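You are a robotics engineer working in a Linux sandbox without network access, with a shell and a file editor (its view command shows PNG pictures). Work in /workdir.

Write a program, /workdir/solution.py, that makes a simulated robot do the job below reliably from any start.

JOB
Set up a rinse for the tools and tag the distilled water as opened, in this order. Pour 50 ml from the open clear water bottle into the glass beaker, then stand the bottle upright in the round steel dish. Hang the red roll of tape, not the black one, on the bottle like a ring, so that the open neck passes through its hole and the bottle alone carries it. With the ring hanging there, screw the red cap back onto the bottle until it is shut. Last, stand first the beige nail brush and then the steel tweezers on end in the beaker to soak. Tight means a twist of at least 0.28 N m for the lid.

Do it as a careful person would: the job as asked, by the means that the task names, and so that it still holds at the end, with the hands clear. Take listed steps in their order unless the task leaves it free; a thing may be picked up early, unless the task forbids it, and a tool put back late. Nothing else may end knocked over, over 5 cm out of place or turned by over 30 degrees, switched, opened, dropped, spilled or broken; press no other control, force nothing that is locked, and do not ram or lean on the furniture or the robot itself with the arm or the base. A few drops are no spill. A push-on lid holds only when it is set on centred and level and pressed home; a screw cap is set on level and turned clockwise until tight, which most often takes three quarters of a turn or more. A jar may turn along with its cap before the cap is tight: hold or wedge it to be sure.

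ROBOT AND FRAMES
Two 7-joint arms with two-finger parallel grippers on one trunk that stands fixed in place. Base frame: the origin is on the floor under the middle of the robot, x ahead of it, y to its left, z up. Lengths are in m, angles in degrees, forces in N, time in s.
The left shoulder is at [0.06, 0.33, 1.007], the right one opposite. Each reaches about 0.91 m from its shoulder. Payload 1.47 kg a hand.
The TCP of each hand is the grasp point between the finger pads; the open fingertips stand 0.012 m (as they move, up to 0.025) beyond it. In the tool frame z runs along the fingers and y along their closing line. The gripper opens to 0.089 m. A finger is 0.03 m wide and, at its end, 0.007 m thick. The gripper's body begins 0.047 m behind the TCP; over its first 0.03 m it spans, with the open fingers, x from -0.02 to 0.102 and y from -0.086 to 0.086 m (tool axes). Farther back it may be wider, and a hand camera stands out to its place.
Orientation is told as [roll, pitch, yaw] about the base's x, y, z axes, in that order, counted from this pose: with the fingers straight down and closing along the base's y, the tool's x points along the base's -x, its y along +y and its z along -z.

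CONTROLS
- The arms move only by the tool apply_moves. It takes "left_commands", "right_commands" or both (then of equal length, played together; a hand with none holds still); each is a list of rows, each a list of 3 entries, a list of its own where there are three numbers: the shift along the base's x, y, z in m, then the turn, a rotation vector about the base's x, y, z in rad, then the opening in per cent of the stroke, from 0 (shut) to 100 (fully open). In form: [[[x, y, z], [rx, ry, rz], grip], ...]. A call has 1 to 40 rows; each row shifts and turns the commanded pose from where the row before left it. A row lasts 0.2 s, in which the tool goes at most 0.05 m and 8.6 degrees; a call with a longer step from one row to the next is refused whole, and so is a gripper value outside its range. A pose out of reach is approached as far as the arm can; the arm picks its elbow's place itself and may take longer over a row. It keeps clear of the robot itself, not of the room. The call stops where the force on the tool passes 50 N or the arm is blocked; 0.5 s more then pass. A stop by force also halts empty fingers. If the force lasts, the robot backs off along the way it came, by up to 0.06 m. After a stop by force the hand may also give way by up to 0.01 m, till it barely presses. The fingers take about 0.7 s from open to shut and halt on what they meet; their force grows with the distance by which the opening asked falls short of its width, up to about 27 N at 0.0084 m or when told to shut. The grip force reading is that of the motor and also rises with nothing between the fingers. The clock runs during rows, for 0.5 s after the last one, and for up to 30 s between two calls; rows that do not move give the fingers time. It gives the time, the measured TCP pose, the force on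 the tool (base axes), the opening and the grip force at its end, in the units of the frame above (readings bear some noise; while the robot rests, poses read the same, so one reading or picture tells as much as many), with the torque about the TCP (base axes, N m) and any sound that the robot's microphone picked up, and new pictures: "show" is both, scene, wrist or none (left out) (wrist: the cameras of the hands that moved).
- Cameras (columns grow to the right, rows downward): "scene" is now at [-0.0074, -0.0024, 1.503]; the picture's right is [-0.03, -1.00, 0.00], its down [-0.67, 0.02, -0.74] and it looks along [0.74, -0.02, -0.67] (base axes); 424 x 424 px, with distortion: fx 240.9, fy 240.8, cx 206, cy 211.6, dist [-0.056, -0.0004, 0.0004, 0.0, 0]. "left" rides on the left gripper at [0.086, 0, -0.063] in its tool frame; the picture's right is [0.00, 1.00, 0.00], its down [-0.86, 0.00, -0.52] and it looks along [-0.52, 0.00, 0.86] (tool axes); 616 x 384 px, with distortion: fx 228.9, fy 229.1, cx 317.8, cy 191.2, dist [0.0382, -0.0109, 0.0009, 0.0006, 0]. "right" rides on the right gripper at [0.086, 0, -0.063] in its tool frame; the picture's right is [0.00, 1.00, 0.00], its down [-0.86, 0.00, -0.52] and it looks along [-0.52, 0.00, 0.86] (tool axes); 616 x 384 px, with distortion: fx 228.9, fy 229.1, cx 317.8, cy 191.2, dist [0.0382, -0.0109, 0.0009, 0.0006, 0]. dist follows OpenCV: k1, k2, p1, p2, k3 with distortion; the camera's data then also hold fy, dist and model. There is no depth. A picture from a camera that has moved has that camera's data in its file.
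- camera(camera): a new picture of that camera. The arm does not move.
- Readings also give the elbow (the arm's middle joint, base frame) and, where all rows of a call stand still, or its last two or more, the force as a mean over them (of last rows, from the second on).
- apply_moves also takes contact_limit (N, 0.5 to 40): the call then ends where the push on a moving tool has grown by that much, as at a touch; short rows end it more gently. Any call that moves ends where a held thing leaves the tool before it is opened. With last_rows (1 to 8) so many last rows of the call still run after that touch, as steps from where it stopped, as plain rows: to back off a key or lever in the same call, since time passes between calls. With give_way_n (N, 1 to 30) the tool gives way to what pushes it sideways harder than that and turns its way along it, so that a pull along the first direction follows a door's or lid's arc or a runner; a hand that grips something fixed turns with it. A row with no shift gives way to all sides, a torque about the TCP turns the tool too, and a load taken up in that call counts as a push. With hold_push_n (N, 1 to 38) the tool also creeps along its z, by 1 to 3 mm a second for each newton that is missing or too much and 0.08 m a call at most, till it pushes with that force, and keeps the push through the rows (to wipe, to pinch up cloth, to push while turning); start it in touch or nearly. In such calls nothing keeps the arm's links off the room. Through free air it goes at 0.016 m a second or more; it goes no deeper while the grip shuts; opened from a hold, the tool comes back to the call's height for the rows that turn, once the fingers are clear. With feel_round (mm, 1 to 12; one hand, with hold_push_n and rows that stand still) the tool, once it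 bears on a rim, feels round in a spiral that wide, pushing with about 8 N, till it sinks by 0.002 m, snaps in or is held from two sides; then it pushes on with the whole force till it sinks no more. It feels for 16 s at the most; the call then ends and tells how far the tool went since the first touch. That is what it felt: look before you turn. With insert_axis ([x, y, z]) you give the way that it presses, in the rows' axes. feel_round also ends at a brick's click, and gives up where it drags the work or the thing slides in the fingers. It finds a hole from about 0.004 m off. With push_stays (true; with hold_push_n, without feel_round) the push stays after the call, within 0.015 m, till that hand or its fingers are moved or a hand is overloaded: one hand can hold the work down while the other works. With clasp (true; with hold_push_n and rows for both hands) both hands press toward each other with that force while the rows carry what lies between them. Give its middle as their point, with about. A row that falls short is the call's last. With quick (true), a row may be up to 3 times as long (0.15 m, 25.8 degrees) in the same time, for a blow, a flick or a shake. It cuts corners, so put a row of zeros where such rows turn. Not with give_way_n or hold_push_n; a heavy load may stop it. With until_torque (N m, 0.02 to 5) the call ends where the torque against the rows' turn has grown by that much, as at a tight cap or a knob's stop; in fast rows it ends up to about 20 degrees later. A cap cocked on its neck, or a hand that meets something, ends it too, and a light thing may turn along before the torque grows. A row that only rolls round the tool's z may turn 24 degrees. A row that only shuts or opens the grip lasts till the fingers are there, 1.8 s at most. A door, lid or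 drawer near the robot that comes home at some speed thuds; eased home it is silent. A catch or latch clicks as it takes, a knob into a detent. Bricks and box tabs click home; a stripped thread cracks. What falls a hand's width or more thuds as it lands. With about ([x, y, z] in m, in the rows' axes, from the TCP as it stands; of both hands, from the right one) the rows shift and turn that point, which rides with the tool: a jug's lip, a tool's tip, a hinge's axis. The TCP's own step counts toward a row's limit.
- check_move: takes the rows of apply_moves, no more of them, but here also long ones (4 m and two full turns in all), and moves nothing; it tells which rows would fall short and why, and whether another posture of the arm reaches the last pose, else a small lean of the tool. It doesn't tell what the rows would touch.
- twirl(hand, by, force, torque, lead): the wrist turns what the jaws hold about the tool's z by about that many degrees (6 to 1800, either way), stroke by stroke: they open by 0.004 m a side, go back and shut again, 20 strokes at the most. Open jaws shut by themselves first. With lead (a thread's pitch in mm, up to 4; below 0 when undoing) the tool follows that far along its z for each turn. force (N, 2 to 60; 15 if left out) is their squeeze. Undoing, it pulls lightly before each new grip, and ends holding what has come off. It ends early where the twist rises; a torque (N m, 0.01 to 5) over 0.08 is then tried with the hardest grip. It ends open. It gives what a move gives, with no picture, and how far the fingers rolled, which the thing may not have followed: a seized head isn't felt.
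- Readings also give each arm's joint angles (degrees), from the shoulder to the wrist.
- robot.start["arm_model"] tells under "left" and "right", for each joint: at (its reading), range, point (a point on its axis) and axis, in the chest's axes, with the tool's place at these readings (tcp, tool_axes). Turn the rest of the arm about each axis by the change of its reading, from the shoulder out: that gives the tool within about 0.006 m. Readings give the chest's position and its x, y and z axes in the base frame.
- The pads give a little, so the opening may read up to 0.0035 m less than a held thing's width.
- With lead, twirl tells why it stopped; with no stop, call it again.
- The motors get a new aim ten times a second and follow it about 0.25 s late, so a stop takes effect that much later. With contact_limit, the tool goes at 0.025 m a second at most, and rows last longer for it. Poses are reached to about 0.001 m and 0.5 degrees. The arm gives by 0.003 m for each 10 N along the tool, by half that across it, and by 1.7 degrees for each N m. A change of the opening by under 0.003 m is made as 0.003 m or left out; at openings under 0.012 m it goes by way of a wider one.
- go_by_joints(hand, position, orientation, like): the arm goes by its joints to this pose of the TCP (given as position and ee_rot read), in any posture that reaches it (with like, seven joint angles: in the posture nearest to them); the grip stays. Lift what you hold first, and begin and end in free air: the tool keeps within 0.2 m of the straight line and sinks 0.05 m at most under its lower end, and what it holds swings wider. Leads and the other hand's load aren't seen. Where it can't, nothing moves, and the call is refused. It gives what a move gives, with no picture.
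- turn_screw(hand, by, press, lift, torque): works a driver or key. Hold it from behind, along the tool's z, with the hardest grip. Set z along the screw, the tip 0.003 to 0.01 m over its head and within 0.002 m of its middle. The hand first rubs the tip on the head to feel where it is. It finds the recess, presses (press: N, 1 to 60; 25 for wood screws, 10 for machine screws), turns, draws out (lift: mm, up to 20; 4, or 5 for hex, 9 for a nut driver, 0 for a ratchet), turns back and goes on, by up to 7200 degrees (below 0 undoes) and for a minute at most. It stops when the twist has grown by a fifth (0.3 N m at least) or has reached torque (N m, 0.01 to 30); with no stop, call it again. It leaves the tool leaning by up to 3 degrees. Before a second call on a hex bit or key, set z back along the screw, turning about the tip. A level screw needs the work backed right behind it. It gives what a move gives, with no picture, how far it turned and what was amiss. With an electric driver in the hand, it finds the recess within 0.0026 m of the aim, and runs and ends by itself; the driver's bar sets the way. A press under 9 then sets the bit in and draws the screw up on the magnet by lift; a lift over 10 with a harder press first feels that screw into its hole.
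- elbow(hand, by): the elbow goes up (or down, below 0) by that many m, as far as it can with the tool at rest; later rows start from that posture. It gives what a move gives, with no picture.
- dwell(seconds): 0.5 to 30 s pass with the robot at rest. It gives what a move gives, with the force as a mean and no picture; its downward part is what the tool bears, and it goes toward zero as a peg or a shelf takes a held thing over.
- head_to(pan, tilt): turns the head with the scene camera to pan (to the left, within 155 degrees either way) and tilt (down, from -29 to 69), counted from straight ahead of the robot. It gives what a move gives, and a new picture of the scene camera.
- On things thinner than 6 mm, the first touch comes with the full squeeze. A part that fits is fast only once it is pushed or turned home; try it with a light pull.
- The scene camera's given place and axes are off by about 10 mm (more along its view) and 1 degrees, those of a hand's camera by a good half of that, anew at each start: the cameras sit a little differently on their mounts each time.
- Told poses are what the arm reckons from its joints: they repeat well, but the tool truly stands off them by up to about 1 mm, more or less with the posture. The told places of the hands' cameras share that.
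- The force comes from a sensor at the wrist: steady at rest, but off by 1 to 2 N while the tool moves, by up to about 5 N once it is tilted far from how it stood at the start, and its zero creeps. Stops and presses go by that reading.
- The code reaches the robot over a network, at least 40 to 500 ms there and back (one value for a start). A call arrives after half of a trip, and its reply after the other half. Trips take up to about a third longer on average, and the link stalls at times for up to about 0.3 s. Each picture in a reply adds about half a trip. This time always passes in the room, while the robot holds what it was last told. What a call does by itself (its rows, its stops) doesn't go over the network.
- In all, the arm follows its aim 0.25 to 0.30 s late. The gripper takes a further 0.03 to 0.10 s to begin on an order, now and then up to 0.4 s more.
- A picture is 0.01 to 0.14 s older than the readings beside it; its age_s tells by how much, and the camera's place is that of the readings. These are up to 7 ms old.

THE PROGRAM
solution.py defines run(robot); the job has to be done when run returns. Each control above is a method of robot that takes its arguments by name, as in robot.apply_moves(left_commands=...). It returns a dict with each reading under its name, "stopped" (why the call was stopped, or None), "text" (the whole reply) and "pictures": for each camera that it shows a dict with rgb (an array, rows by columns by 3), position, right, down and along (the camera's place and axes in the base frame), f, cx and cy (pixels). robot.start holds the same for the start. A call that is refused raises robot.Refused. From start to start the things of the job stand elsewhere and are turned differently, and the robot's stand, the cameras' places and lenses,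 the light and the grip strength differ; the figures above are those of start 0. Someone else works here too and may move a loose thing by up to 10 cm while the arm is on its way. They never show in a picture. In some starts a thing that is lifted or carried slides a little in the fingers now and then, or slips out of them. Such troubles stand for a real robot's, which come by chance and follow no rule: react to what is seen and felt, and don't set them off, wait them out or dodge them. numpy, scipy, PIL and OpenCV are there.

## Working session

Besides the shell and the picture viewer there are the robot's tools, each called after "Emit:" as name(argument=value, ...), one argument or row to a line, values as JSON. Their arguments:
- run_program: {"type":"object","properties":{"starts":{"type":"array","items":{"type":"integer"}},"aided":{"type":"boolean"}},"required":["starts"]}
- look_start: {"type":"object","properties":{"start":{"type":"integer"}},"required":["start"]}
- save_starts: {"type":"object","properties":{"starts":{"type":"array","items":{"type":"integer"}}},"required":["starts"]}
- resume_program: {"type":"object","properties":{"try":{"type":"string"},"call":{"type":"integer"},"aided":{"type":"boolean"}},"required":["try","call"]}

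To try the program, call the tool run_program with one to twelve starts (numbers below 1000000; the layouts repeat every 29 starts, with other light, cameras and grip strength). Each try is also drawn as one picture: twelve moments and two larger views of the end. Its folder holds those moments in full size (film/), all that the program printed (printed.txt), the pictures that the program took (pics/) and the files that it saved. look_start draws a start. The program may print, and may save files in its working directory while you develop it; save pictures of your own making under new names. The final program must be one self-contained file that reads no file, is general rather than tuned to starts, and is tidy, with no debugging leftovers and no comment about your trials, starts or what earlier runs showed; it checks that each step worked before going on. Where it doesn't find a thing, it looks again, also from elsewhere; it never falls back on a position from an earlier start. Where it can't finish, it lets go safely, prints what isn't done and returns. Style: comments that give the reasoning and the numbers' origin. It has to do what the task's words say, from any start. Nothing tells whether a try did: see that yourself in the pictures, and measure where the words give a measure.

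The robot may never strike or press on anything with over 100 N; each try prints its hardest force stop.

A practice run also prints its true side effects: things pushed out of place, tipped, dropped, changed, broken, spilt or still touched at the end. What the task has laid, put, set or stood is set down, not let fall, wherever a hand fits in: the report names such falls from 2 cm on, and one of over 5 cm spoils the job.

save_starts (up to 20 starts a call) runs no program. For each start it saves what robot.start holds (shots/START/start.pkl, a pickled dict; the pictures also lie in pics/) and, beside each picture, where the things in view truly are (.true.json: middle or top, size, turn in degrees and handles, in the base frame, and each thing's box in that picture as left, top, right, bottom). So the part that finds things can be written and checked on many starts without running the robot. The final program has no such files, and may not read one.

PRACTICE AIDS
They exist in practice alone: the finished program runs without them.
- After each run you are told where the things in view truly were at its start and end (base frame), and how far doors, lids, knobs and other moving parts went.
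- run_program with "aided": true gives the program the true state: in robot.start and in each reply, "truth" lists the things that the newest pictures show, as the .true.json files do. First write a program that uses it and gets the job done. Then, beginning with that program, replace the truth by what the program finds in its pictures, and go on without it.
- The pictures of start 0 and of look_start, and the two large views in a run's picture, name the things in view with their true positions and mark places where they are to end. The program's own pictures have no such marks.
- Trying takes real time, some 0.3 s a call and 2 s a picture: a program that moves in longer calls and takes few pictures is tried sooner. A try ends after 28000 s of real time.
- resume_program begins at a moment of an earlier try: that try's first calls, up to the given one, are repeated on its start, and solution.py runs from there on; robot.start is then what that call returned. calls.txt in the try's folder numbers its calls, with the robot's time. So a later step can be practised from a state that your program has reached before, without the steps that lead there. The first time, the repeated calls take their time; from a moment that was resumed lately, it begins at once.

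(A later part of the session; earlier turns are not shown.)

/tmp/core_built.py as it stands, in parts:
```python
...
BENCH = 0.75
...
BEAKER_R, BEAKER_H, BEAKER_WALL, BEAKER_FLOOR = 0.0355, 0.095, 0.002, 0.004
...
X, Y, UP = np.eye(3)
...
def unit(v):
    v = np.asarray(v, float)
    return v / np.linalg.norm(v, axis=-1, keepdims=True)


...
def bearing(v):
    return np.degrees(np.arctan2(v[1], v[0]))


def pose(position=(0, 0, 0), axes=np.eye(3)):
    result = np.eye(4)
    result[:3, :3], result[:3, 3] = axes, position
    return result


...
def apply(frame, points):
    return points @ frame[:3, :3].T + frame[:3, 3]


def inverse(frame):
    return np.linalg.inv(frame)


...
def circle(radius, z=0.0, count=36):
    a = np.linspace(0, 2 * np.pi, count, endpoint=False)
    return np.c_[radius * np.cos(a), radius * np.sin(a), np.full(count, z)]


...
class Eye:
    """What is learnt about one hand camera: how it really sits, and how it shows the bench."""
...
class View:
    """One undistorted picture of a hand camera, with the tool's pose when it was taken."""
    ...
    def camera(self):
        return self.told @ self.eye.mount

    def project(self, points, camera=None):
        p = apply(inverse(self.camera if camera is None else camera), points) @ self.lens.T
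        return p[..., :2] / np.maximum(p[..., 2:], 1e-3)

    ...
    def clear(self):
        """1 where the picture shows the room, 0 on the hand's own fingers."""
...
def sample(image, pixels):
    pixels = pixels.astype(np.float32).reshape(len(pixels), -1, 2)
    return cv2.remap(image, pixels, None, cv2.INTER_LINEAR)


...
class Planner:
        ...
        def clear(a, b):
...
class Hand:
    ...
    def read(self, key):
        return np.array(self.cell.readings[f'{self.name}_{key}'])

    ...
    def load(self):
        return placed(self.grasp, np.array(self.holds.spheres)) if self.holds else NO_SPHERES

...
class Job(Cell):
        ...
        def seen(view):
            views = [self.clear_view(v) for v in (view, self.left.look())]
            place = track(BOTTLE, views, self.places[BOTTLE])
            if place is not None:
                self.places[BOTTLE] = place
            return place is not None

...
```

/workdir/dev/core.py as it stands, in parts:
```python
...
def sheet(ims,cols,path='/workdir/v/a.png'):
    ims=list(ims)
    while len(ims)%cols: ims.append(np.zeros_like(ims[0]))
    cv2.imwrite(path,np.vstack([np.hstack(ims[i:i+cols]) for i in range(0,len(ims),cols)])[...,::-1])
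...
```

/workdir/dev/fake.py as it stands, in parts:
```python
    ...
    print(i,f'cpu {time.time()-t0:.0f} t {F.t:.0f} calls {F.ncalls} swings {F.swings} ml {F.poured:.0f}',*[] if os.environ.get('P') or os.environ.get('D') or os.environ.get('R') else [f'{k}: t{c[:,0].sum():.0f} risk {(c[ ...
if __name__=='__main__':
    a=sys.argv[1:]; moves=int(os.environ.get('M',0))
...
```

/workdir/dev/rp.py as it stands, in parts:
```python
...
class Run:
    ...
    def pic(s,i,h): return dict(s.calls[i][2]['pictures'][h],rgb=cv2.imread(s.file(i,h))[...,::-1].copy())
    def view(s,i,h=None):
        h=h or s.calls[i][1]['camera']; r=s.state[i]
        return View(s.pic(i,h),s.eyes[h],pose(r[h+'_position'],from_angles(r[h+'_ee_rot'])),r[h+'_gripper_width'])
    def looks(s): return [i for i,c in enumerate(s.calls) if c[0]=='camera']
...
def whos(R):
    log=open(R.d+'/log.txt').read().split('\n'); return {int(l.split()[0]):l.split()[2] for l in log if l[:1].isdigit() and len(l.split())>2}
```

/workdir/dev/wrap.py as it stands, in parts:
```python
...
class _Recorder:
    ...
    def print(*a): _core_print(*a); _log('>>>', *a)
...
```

View /workdir/v/a.png

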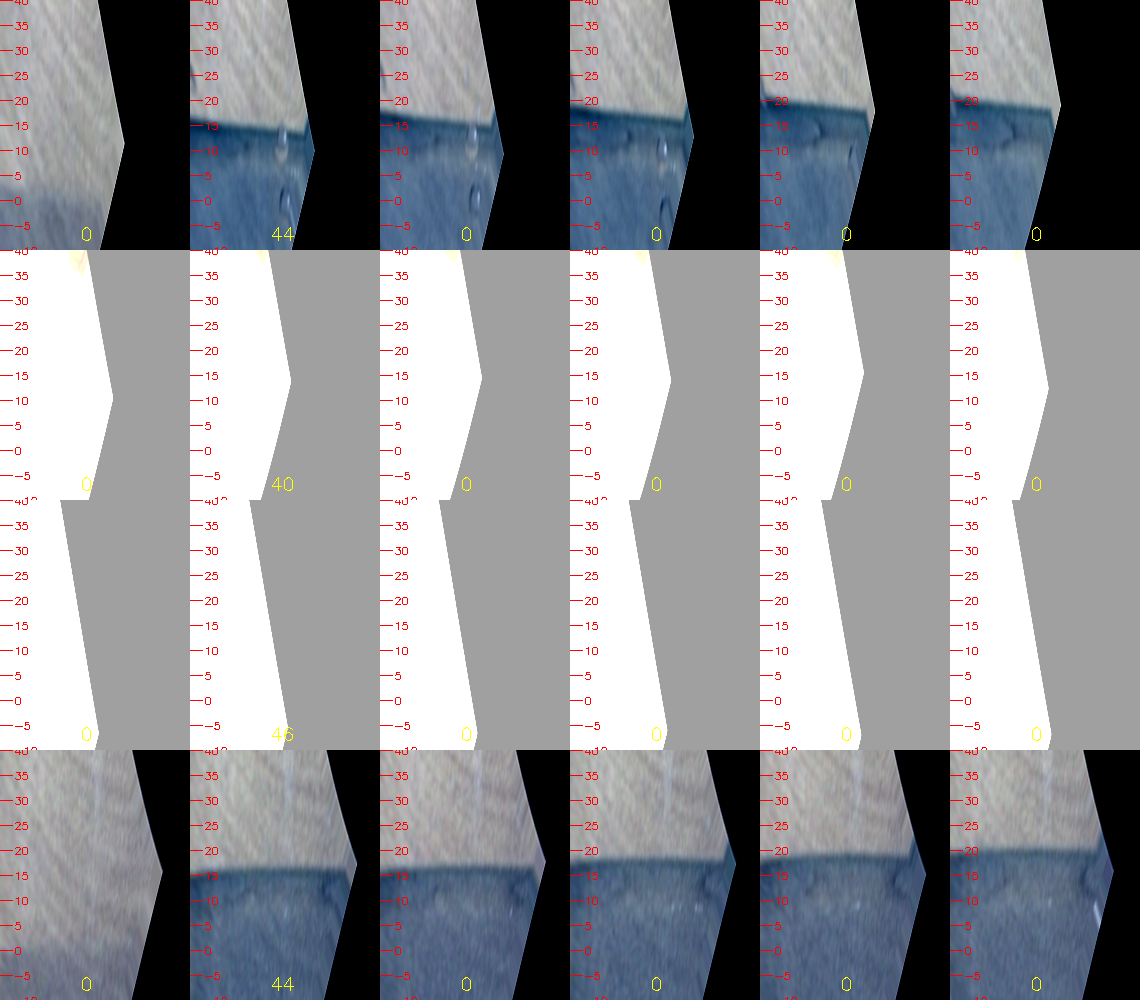

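```bash
cd /workdir/dev && export OMP_NUM_THREADS=1 OPENBLAS_NUM_THREADS=1 && cat > t88.py <<'E'
from rp import *
import re,sys
ims=[]
for n in map(int,sys.argv[1:]):
    R=Run(f'023_start{n}'); W=whos(R); L=[i for i in R.looks() if '_gauge' in W[i]]
    txt=open(R.d+'/printed.txt').read(); b=pose(eval(re.search(r'GAUGE (.*)',txt).group(1)))
    for i in (L[1],L[0]-4):
        i=max(j for j in R.looks() if j<=i)
        v=R.view(i); im=v.rgb.copy()
        for z in (0.004,0.019,BEAKER_H):
            for q in v.project(apply(b,circle(.033)+z*UP)): cv2.circle(im,tuple(q.astype(int)),0,(255,0,0),-1)
        ims.append(im); print(n,i,W[i],apply(inverse(v.camera),b[:3,3])*100, (v.camera[:3,3]-b[:3,3])*100, v.camera[:3,2])
sheet(ims,2)
E
python3 t88.py 5 6 7
```

```text
5 74 persist/pour/_let_run2/_gauge/look [17.71 -7.92 12.79] [-12.8   -9.96  16.65] [ 0.    0.98 -0.18]
5 31 persist/pour/look [13.62 -4.1   3.96] [-4.27 -3.87 13.6 ] [-0.02  1.   -0.01]
6 81 persist/pour/_let_run2/_gauge/look [17.93 -7.85 11.82] [-15.08  -4.03  16.71] [ 0.33  0.92 -0.18]
6 31 persist/pour/look [13.9  -4.34  3.35] [-5.33 -1.66 13.87] [ 0.32  0.95 -0.01]
7 74 persist/pour/_let_run2/_gauge/look [17.76 -9.53 12.62] [-10.25 -14.26  16.03] [-0.33  0.93 -0.17]
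7 31 persist/pour/look [13.27 -6.    3.67] [-4.47 -5.63 13.18] [-0.36  0.93 -0.  ]
```

View /workdir/v/a.png

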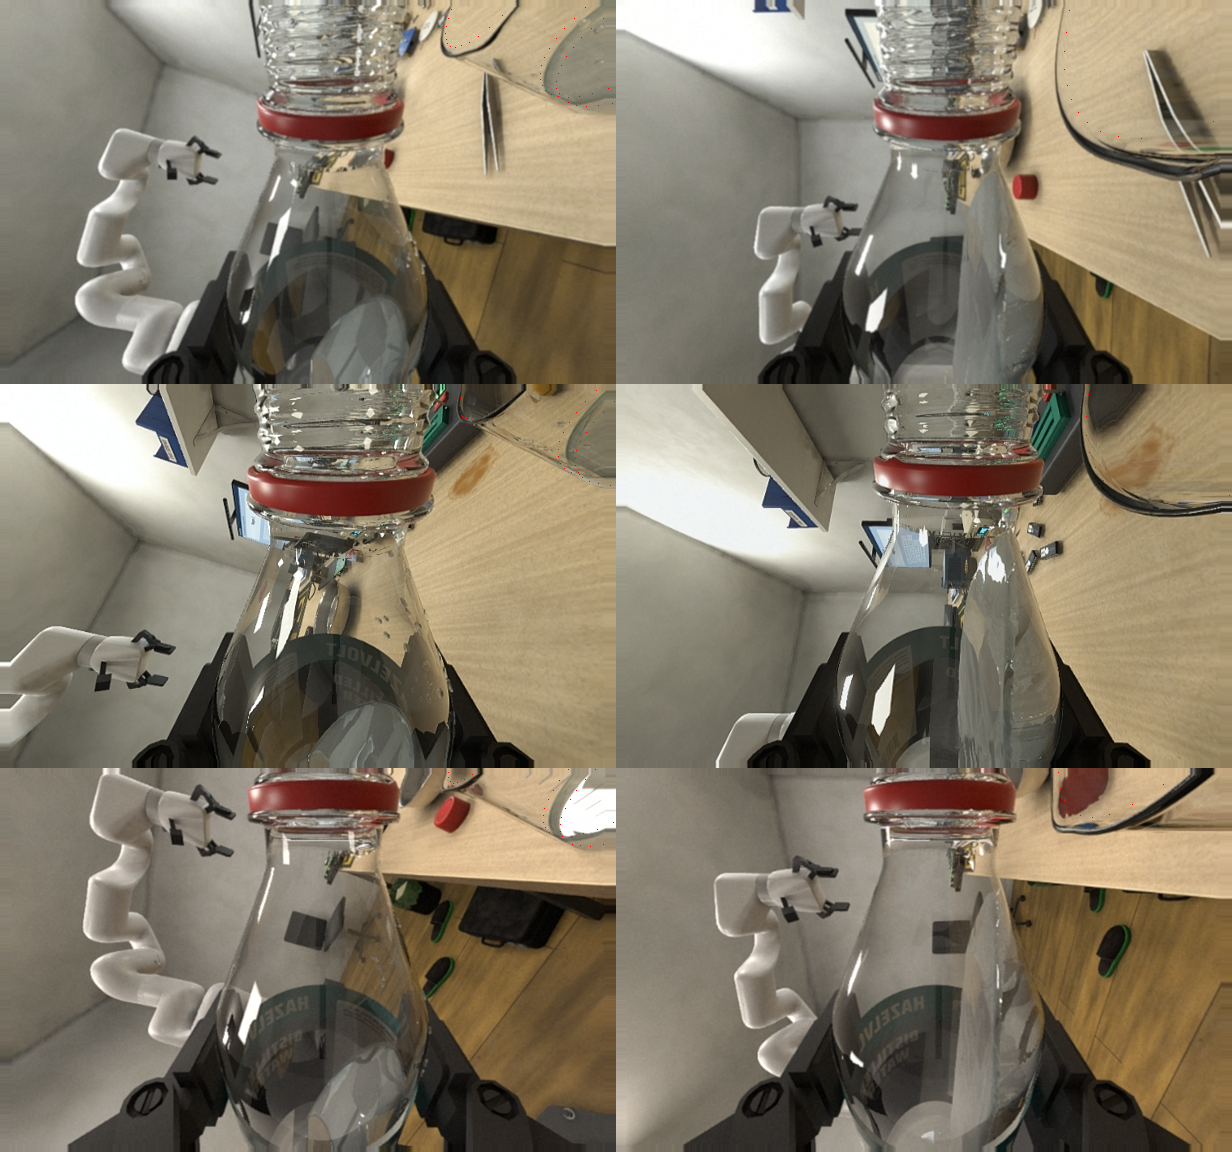

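```bash
cd /workdir/dev && export OMP_NUM_THREADS=1 OPENBLAS_NUM_THREADS=1 && cat e_level.py; cat t85.py; cat > t89.py <<'E'
from rp import *
import re,sys
out=[]
for d in sorted(glob.glob('/workdir/runs/02[01]_start*')):
    R=Run(d); W=whos(R); log=open(d+'/log.txt').read()
    print(d, re.findall(r'poured.*',open(d+'/printed.txt').read()))
    break
print([l for l in log.split('\n') if 'beaker' in l][-30:])
E
python3 t89.py | cut -c1-2500; cat wrap.py
```

```text
# ---- experiment: picture the water's level from the side
_stand = Job.stand_bottle
def _stand2(self):
    _stand(self)
    try:
        b, options = self.places[BEAKER][:3, 3], []
        for az in range(-30, 91, 15):
            axes = axes_from(heading(az) * np.cos(0.75) - UP * np.sin(0.75), -UP)
            eye = b - 0.17 * heading(az) + 0.065 * UP
            tool = pose(eye - axes @ [0.086, 0, -0.063], axes)
            axes = axes_from(heading(az) * np.cos(0.15) - UP * np.sin(0.15), UP)
            tool = pose(b - 0.1 * heading(az) + 0.065 * UP, axes)
            options.append(Option([Leg(tool, STROKE)]))
        self.go(self.right, options, 'level'); self.right.look(); print('LEVEL', b.round(4).tolist())
    except Trouble as t: print('level', t)
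Job.stand_bottle = _stand2
from rp import *
ims=[]
for n in (1,2,3,4):
    R=Run(f'022_start{n}'); W=whos(R); L=[i for i in R.looks() if '_gauge' in W[i]][::2]
    for i in L:
        im=R.pic(i,'right')['rgb']; ims.append(np.rot90(cv2.resize(im[0:110,446:],None,fx=1.8,fy=1.8,interpolation=cv2.INTER_CUBIC),-1))
sheet(ims,8)
/workdir/runs/020_start248 ['poured 53 ml']
['      fit beaker 0.87 at (695.4,-252.6,845.0) lean 0.0 d(-0.4,1.3,-0.0)', '      fit beaker 0.87 at (695.3,-252.6,845.0) lean 0.0 d(-0.4,1.3,-0.0)', '      fit beaker 0.89 at (695.2,-252.7,845.0) lean 0.0 d(-0.5,1.3,-0.0)', '      fit beaker 0.96 at (695.1,-252.7,845.0) lean 0.0 d(-0.6,1.3,-0.0)', '      fit beaker 0.96 at (695.2,-252.7,845.0) lean 0.0 d(-0.6,1.3,-0.0)', '      fit beaker 0.93 at (695.2,-252.7,845.0) lean 0.0 d(-0.5,1.3,-0.0)', '      fit beaker 0.91 at (695.2,-252.6,845.0) lean 0.0 d(-0.6,1.4,-0.0)', '      fit beaker 0.89 at (695.0,-252.6,845.0) lean 0.0 d(-0.7,1.4,-0.0)', '      fit beaker 0.91 at (695.6,-252.5,845.0) lean 0.0 d(-0.1,1.5,-0.0)', '      fit beaker 0.91 at (695.3,-252.5,845.0) lean 0.0 d(-0.4,1.5,-0.0)', '      fit beaker 0.96 at (695.2,-252.4,845.0) lean 0.0 d(-0.6,1.6,-0.0)', '      fit beaker 0.91 at (695.1,-252.5,845.0) lean 0.0 d(-0.7,1.5,-0.0)', '      fit beaker 0.91 at (694.9,-252.5,845.0) lean 0.0 d(-0.8,1.5,-0.0)', '181 365.9 persist/soak_tweezers/soak/let_go_in_beaker/move r (674.5,-290.5,872.1) x^0.4 w4.0 F[0.5,1.6,0.2] q[-26,43,8,106,96,80,-149]', '182 367.2 persist/soak_tweezers/soak/let_go_in_beaker/move r (674.5,-290.3,872.1) x^0.4 w22.0 F[0.8,1.5,0.4] q[-26,43,8,106,96,80,-149]', '183 368.4 persist/soak_tweezers/soak/let_go_in_beaker/deliver/release/move r (674.5,-290.3,872.2) x^0.4 w22.0 F[0.3,1.4,0.5] q[-26,43,8,106,96,80,-149]', '184 370.7 persist/soak_tweezers/soak/let_go_in_beaker/deliver/back_out/move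 r (644.1,-342.7,932.2) x^0.4 w22.0 F[0.6,2.1,-0.1] q[-31,33,6,110,91,85,-144]', '      fit beaker 0.69 at (695.5,-252.8,845.0) lean 0.0 d(0.0,0.4,-0.0)', '      fit beaker 0.67 at (695.5,-252.7,845.0) lean 0.0 d(0.0,0.4,-0.0)', '      fit beaker 0.74 at (695.1,-252.6,845.0) lean 0.0 d(-0.3,0.5,-0.0)', '      fit beaker 0.78 at (694.7,-252.6,845.0) lean 0.0 d(-0.7,0.6,-0.0)', '      fit beaker 0.78 at (694.6,-252.6,845.0) lean 0.0 d(-0.8,0.6,-0.0)', '      fit beaker 0.83 at (694.8,-253.1,845.0) lean 0.0 d(-0.7,0.1,-0.0)', '      fit beaker 0.73 at (693.8,-252.7,845.0) lean 0.0 d(-1.6,0.5,-0.0)', '      fit beaker 0.69 at (693.7,-252.7,845.0) lean 0.0 d(-1.7,0.4,-0.0)', '      fit beaker 0.76 at (694.0,-252.8,845.0) lean 0.0 d(-1.4,0.4,-0.0)', '      fit beaker 0.77 at (695.2,-252.3,845.0) lean 0.0 d(-0.2,0.9,-0.0)', '      fit beaker 0.78 at (694.6,-252.4,845.0) lean 0.0 d(-0.8,0.8,-0.0)', '      fit beaker 0.77 at (694.9,-252.8,845.0) lean 0.0 d(-0.5,0.3,-0.0)', '      fit beaker 0.73 at (695.3,-252


# ---- dev wrapper (not part of the final program)
import pickle as _pickle, sys as _sys, traceback as _tb, time as _time
_core_run, _core_fit, _core_candidates, _core_print = run, fit, candidates, print
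_NAMES = {'distilled water bottle': 'bottle', 'beaker': 'beaker', 'parts dish': 'dish', 'insulating tape': 'red tape', 'lid': 'cap', 'nail brush': 'nail brush', 'tweezers': 'tweezers'}
_MID = {'bottle': 0.1215, 'beaker': 0.095, 'dish': 0.02, 'red tape': 0.0095, 'cap': 0.011, 'nail brush': 0.017, 'tweezers': 0.0045}
_LOG = None
def _log(*a): _core_print(*a, file=_LOG, flush=True)
def _mm(v): return '(' + ','.join(f'{1000 * x:.1f}' for x in v) + ')'
def _who():
    f, names = _sys._getframe(2), []
    while f:
        n = f.f_code.co_name
        if n in ('run', '_core_run'): break
        if n not in ('call', 'command', 'play', '<listcomp>', '<genexpr>'): names.append(n)
        f = f.f_back
    return '/'.join(names[::-1])
class _Recorder:
    def __init__(s, robot):
        s.robot, s.start, s.Refused, s.n, s.calls, s.truth = robot, robot.start, robot.Refused, 0, [], {}
        s.black = None; s.keep('start', {}, robot.start)
    def keep(s, name, args, r):
        r = dict(r)
        if r.get('pictures'): r['pictures'] = {c: {k: v for k, v in p.items() if k != 'rgb'} for c, p in r['pictures'].items()}
        s.calls.append((name, args, r))
        T = r.get('truth') or []
        for t in (T['things'] if isinstance(T, dict) else T):
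            n = _NAMES.get(t['name'])
            if n and r.get('pictures'):
                c = np.array(t.get('centre', t.get('top')))
                if n == 'beaker': c[2] += 0.091
                if n == 'dish': c[2] += 0.006
                if n == 'red tape':
                    if s.black is None and t.get('yaw') == -90.0: s.black = c
                    if s.black is not None and np.linalg.norm(c - s.black) < 0.004: continue
                old = s.truth.get(n)
                if old is not None and np.linalg.norm(c - old[0]) > 0.0015 and name != 'start': _log(f'      TRUE {n} {_mm(old[0])} -> {_mm(c)} yaw {t.get("yaw")} tilt {t.get("tilt")}')
                s.truth[n] = (c, t.get('yaw'), t.get('tilt'), s.n)
    def __getattr__(s, name):
        def call(**args):
            s.n += 1
            try: r = getattr(s.robot, name)(**args)
            except s.Refused as e:
                s.calls.append((name, args, e.__class__.__name__ + str(e))); _log(s.n, _who(), name, 'REFUSED', e); raise
            h = args.get('hand') or ('left' if 'left_commands' in args else 'right'); info = ''
            if name == 'camera': info = args['camera']
            elif name == 'check_move': info = ' '.join(str(v) for k, v in r.items() if 'short' in k)[:300]
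            elif name == 'dwell':
                z = from_angles(r['right_ee_rot'])[:, 2]
                info = f"{(np.array(r['right_torque']) + np.cross(LEVER * z, r['right_ft_force'])) @ np.cross(UP, z) / LEVER:.2f} {-r['right_mean force'][2]:.2f}"
            else:
                R = from_angles(r[h + '_ee_rot'])
                info = f"{h[0]} {_mm(r[h + '_position'])} x^{np.degrees(np.arccos(np.clip(R[2, 0], -1, 1))):.1f} w{r[h + '_gripper_width'] * 1000:.1f} F{r[h + '_ft_force']} q{[round(a) for a in r[h + '_joint angles']]}".replace(', ', ',')
                if name == 'twirl': info += f" rolled {r.get('fingers rolled')} strokes {r.get('strokes')}"
            _log(s.n, f"{r.get('t', 0):.1f}", _who(), info, *(['STOP', r['stopped'][:140]] if r.get('stopped') else []), *[l for l in r.get('text', '').split('\n') if 'heard' in l])
            s.keep(name, args, r)
            return r
        return call
def run(robot):
    global _LOG, fit, candidates, print
    _LOG = open('log.txt', 'w'); rec = _Recorder(robot)
    def fit(kind, views, guess, *a, **k):
        place, support = _core_fit(kind, views, guess, *a, **k)
        mid = apply(place, _MID[kind.name] * UP); t = rec.truth.get(kind.name)
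        _log(f'      fit {kind.name} {support:.2f} at {_mm(mid)} lean {lean(place):.1f} d{_mm(place[:3, 3] - guess[:3, 3])}' + (f' err {_mm(mid - t[0])}' + '?' * (t[3] != rec.n) if t else ''))
        return place, support
    def candidates(kind, *a, **k):
        c = _core_candidates(kind, *a, **k); _log(f'      cand {kind.name}', [round(float(s), 2) for s, _ in c]); return c
    def print(*a): _core_print(*a); _log('>>>', *a)
    try: _core_run(rec)
    except Exception: _tb.print_exc(); _log(_tb.format_exc())
    _pickle.dump(rec.calls, open('calls.pkl', 'wb'))
```

```bash
cd /workdir/dev && export OMP_NUM_THREADS=1 OPENBLAS_NUM_THREADS=1 && cat > t89.py <<'E'
from rp import *
import re,sys
def virt(v,b,size=240,half=0.06,z=0.02):
    c=v.camera[:3,3]; t=b[:3,3]+z*UP; f=unit(t-c); r=unit(np.cross(f,UP)); d=np.cross(f,r)
    g=np.linspace(-half,half,size); P=t+g[None,:,None]*r+g[:,None,None]*d
    return cv2.remap(v.rgb,v.project(P).astype(np.float32),None,cv2.INTER_CUBIC)
if __name__=='__main__':
  out=[]
  for d in sorted(glob.glob('/workdir/runs/02[01]_start*')):
    R=Run(d); W=whos(R); log=open(d+'/log.txt').read()
    m=re.findall(r'fit beaker 0\.[6-9]\d at \((.*?),(.*?),',log)[-1]; b=pose([float(m[0])/1000,float(m[1])/1000,BENCH]); est=re.findall(r'poured (\d+)',log)[0]
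    a=max(i for i in W if 'let_run' in W[i]); e=min(i for i in W if 'let_go_in' in W[i]); best=[]
    for i in R.looks():
        if a<i<e:
            v=R.view(i); p=v.project(b[:3,3]+0.01*UP); c=v.camera[:3,3]-b[:3,3]
            if apply(inverse(v.camera),b[:3,3])[2]>0 and 30<p[0]<586 and 30<p[1]<354 and np.linalg.norm(c)<0.45 and v.clear[int(p[1]),int(p[0])]:
                el=np.degrees(np.arcsin(unit(c)[2])); im=virt(v,b); cv2.putText(im,f'{d[-3:]} {i} el{el:.0f} d{100*np.linalg.norm(c):.0f} {est}',(2,12),0,.45,(255,0,0)); best.append((el,im))
    out+=[x[1] for x in sorted(best,key=lambda x:x[0])[:2]]
  sheet(out[:24],6)
E
python3 t89.py
```

```text
(no output)
```

View /workdir/v/a.png

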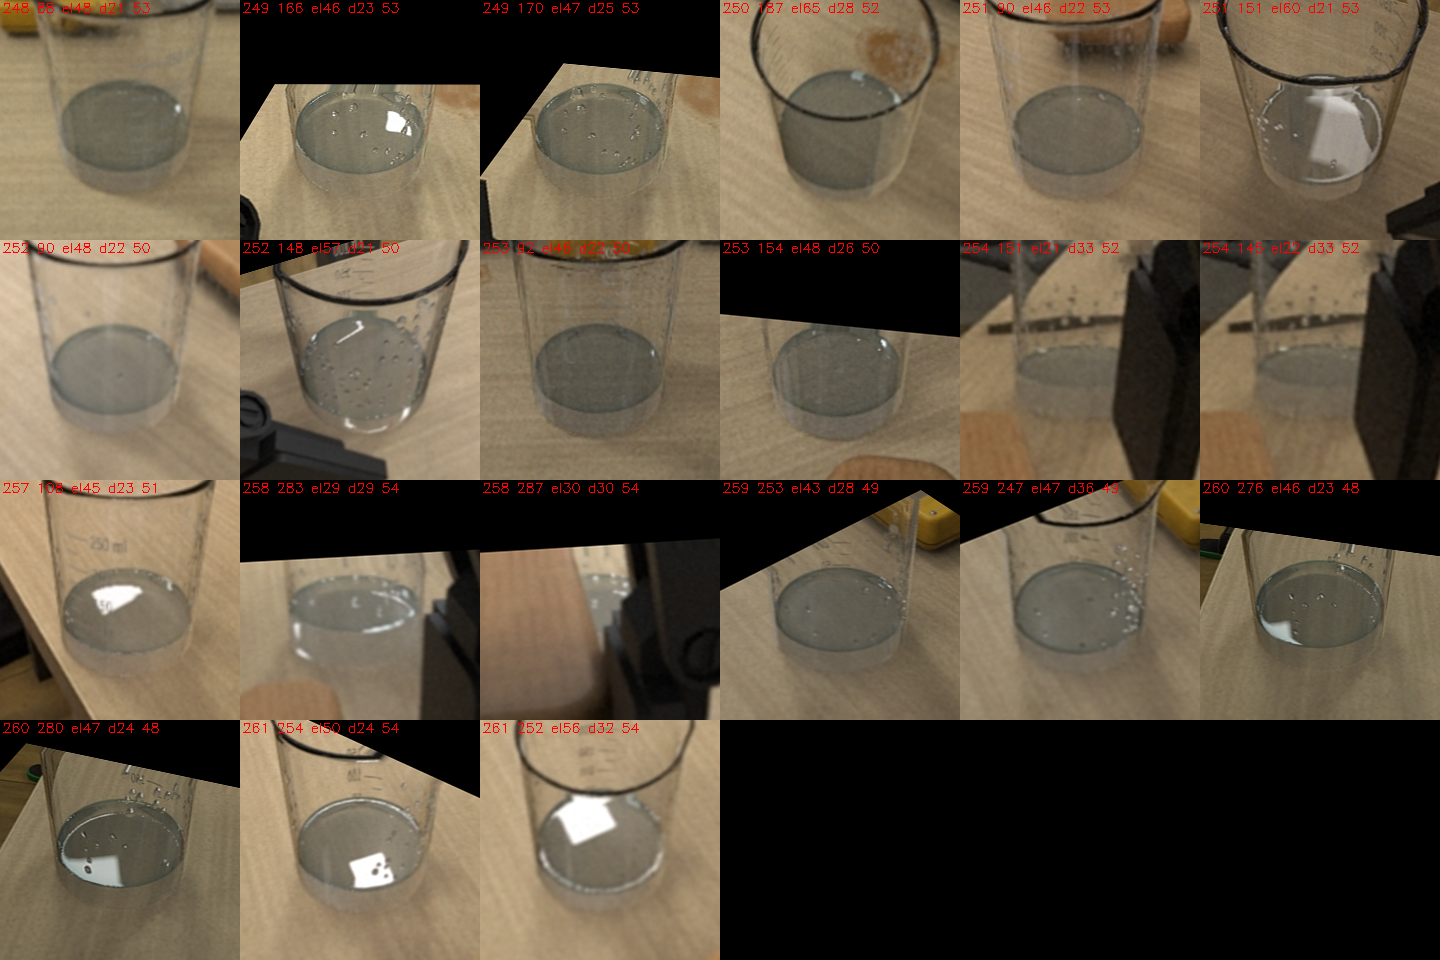

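```bash
cd /workdir/dev && export OMP_NUM_THREADS=1 OPENBLAS_NUM_THREADS=1 && ls ../runs | sed 's/_start.*//' | uniq -c | tr '\n' ' '; cat > t90.py <<'E'
# collect views of the filled beaker (before the brush goes in)
from rp import *
import re,sys
out=[]
for d in sorted(glob.glob('/workdir/runs/01[0-9]_start*')+glob.glob('/workdir/runs/02[01]_start*')):
  try:
    R=Run(d); W=whos(R); log=open(d+'/log.txt').read()
    est=float(re.findall(r'poured (\d+)',log)[0])
    a=max(i for i in W if 'let_run' in W[i]); e=min(i for i in W if 'let_go_in' in W[i])
    lines=log.split('\n'); pos={}; cur=None
    for l in lines:
        m=re.search(r'fit beaker 0\.[6-9]\d at \((.*?),(.*?),',l)
        if m: cur=pose([float(m[1])/1000,float(m[2])/1000,BENCH])
        if l[:1].isdigit(): pos[int(l.split()[0])]=cur
    n=0
    for i in R.looks():
        if a<i<e:
            b=pos[i+1]; r=R.calls[i][2]['pictures'][R.calls[i][1]['camera']]; c=np.array(r['position'])-b[:3,3]
            if np.linalg.norm(c)>0.33 or unit(c)[2]>0.83: continue
            v=R.view(i); P=apply(b,np.vstack([circle(.04)+z*UP for z in (0,.022)])); p=v.project(P)
            if apply(inverse(v.camera),b[:3,3])[2]>0 and (p>3).all() and (p<[612,380]).all() and sample(v.clear,p).min()>0.9:
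                out.append(dict(run=d.split('/')[-1],i=i,who=W[i],est=est,b=b,pic=R.pic(i,R.calls[i][1]['camera']),mount=v.eye.mount,wood=v.eye.wood,tool=v.tool,width=v.width)); n+=1
    print(d[-12:],n,end='; ')
  except Exception as x: print(d[-12:],type(x).__name__,end='; ')
pickle.dump(out,open('filled.pkl','wb')); print(len(out))
E
timeout 570 python3 t90.py
```

```text
      1 003       1 004       3 005      12 006       4 007       4 008       1 009       4 010       4 011       4 012       8 013       1 014       1 015       1 016       4 017       8 018       8 019       8 020       4 021       4 022       8 023 010_start101 IndexError; 010_start109 IndexError; 010_start113 IndexError; 010_start116 IndexError; 011_start205 ValueError; 011_start206 ValueError; 011_start207 ValueError; 011_start208 ValueError; 012_start203 ValueError; 012_start204 ValueError; 012_start205 ValueError; 012_start206 ValueError; 013_start207 ValueError; 013_start208 ValueError; 013_start209 ValueError; 013_start210 ValueError; 013_start211 ValueError; 013_start212 ValueError; 013_start213 ValueError; 013_start214 ValueError; 014_start210 FileNotFoundError; 015_start210 FileNotFoundError; 016_start210 FileNotFoundError; 017_start215 IndexError; 017_start217 IndexError; 017_start218 IndexError; 017_start219 IndexError; 018_start220 ValueError; 018_start221 ValueError; 018_start222 ValueError; 018_start223 ValueError; 018_start224 ValueError; 018_start225 ValueError; 018_start226 ValueError; 018_start227 ValueError; 019_start228 IndexError; 019_start229 0; 019_start230 ValueError; 019_start231 3; 019_start244 3; 019_start245 3; 019_start246 1; 019_start247 1; 020_start248 1; 020_start249 0; 020_start250 0; 020_start251 1; 020_start252 1; 020_start253 1; 020_start254 1; 020_start257 1;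 021_start258 0; 021_start259 0; 021_start260 1; 021_start261 3; 21
```

```bash
cd /workdir/dev && export OMP_NUM_THREADS=1 OPENBLAS_NUM_THREADS=1 && grep -h poured ../runs/01[0-8]*/printed.txt | tr '\n' ';'; echo; grep -c . ../runs/018_start220/log.txt; awk '/^[0-9]/{print $3}' ../runs/018_start220/log.txt | uniq | tr '\n' ' ' | cut -c1-3000
```

```text
poured 63 ml;poured 59 ml;poured 54 ml;poured 47 ml;poured 49 ml;poured 50 ml;poured 54 ml;poured 50 ml;poured 49 ml;poured 55 ml;poured 50 ml;poured 51 ml;poured 49 ml;poured 52 ml;poured 51 ml;poured 53 ml;poured 55 ml;poured 53 ml;poured 52 ml;poured 51 ml;poured 59 ml;poured 48 ml;poured 53 ml;poured 47 ml;
602
persist/survey persist/pour/take_bottle/reach_for/park/go/can_reach persist/pour/take_bottle/reach_for/park/go/move/_play2 persist/pour/take_bottle/reach_for/go/can_reach persist/pour/take_bottle/reach_for/go/move/_play2 persist/pour/take_bottle/reach_for/look persist/pour/take_bottle/reach_for/move/_play2 persist/pour/take_bottle/reach_for/look persist/pour/take_bottle/reach_for/move/_play2 persist/pour/take_bottle/reach_for/look persist/pour/take_bottle/reach_for/touch/_play2 persist/pour/take_bottle/weight/weigh persist/pour/take_bottle/lift/seize/move/_play2 persist/pour/take_bottle/lift/back_out/move/_play2 persist/pour/take_bottle/lift/look persist/pour/take_bottle/weight/weigh persist/pour/go/can_reach persist/pour/go/move/_play2 persist/pour/move/_play2 persist/pour/look persist/pour/move/_play2 persist/pour/look persist/pour/move/_play2 persist/pour/let_run/weight/weigh persist/pour/let_run/look persist/pour/let_run/tilt_to/move/_play2 persist/pour/let_run/weigh/weigh persist/pour/let_run/tilt_to/move/_play2 persist/pour/let_run/weigh/weigh persist/pour/let_run/tilt_to/move/_play2 persist/pour/let_run/weigh/weigh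 persist/pour/let_run/tilt_to/move/_play2 persist/pour/let_run/weigh/weigh persist/pour/let_run/tilt_to/move/_play2 persist/pour/let_run/weigh/weigh persist/pour/let_run/tilt_to/move/_play2 persist/pour/let_run/weigh/weigh persist/pour/back_out/move/_play2 persist/stand_bottle/set_in_dish/go/can_reach persist/stand_bottle/set_in_dish/go/move/_play2 persist/stand_bottle/set_in_dish/watch/go/can_reach persist/stand_bottle/set_in_dish/watch/go/move/_play2 persist/stand_bottle/set_in_dish/watch/look persist/stand_bottle/set_in_dish/look persist/stand_bottle/set_in_dish/move/_play2 persist/stand_bottle/set_in_dish/look persist/stand_bottle/set_in_dish/touch/_play2 persist/stand_bottle/set_in_dish/deliver/release/move/_play2 persist/stand_bottle/set_in_dish/deliver/back_out/move/_play2 persist/stand_bottle/verify/look persist/stand_bottle/verify/seen/look persist/hang_tape/take/reach_for/park/go/can_reach persist/hang_tape/take/reach_for/park/go/move/_play2 persist/hang_tape/take/reach_for/go/can_reach persist/hang_tape/take/reach_for/go/move/_play2 persist/hang_tape/take/reach_for/look persist/hang_tape/take/reach_for/move/_play2 persist/hang_tape/take/reach_for/look persist/hang_tape/take/reach_for/touch/_play2 persist/hang_tape/take/lift/seize/move/_play2 persist/hang_tape/take/lift/back_out/move/_play2 persist/hang_tape/take/lift/look persist/hang_tape/bring_to_neck/go/can_reach persist/hang_tape/bring_to_neck/go/move/_play2 persist/hang_tape/look persist/hang_tape/lower_on_neck/move/_play2 persist/hang_tape/lower_on_neck/look persist/hang_tape/lower_on_neck/move/_play2 persist/hang_tape/lower_on_neck/touch/_play2 persist/hang_tape/deliver/release/move/_play2 persist/hang_tape/deliver/back_out/move/_play2 persist/hang_tape/verify/look persist/screw_cap/take/reach_for/go/can_reach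 persist/screw_cap/take/reach_for/go/move/_play2 pers
```

```bash
cd /workdir/dev && export OMP_NUM_THREADS=1 OPENBLAS_NUM_THREADS=1 && sed -i "s/e=min(i for i in W if 'let_go_in' in W\[i\])/e=min([i for i in W if 'soak\/touch' in W[i]]+[9999])/; s/01\[0-9\]_start/01[1-9]_start/; s/b=pos\[i+1\]/b=pos.get(i+1,cur)/" t90.py && timeout 570 python3 t90.py; cat > t91.py <<'E'
from rp import *
from t89 import virt
D=pickle.load(open('filled.pkl','rb'))
def view(d):
    e=Eye(); e.mount,e.wood=d['mount'],d['wood']; return View(d['pic'],e,d['tool'],d['width'])
if __name__=='__main__':
  ims=[]; seen=set()
  for d in D:
    if d['run'] in seen: continue
    seen.add(d['run'])
    v=view(d); b=d['b']; az=bearing(v.camera[:3,3]-b[:3,3]); zs=np.arange(30,-10,-.25); c=v.camera[:3,3]-b[:3,3]
    a=np.radians(az+np.linspace(-70,70,140)); P=np.stack([np.cos(a)*.033+0*zs[:,None],np.sin(a)*.033+0*zs[:,None],zs[:,None]/1000+0*a],-1)
    im=cv2.remap(v.rgb,v.project(apply(b,P)).astype(np.float32),None,cv2.INTER_CUBIC).astype(float); im=np.clip((im-np.median(im[-20:],(0,1)))*3+160,0,255).astype(np.uint8)
    for z in range(-10,35,5):
        r=int((zs[0]-z)*4); cv2.line(im,(0,r),(8,r),(255,0,0)); cv2.putText(im,str(z),(10,r+4),0,.3,(255,0,0))
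    cv2.putText(im,f"{d['run'][-3:]} {d['est']:.0f} e{np.degrees(np.arcsin(unit(c)[2])):.0f}",(30,155),0,.4,(0,0,0)); ims.append(np.hstack([virt(v,b,160,0.05,0.012),im]))
  sheet(ims,5)
E
python3 t91.py
```

```text
011_start205 1; 011_start206 0; 011_start207 0; 011_start208 0; 012_start203 2; 012_start204 1; 012_start205 1; 012_start206 0; 013_start207 0; 013_start208 0; 013_start209 0; 013_start210 1; 013_start211 0; 013_start212 0; 013_start213 0; 013_start214 1; 014_start210 FileNotFoundError; 015_start210 FileNotFoundError; 016_start210 FileNotFoundError; 017_start215 IndexError; 017_start217 IndexError; 017_start218 IndexError; 017_start219 IndexError; 018_start220 3; 018_start221 0; 018_start222 0; 018_start223 1; 018_start224 1; 018_start225 0; 018_start226 0; 018_start227 1; 019_start228 IndexError; 019_start229 0; 019_start230 0; 019_start231 3; 019_start244 3; 019_start245 3; 019_start246 1; 019_start247 1; 020_start248 1; 020_start249 0; 020_start250 0; 020_start251 1; 020_start252 1; 020_start253 1; 020_start254 1; 020_start257 1; 021_start258 0; 021_start259 0; 021_start260 1; 021_start261 3; 34
```

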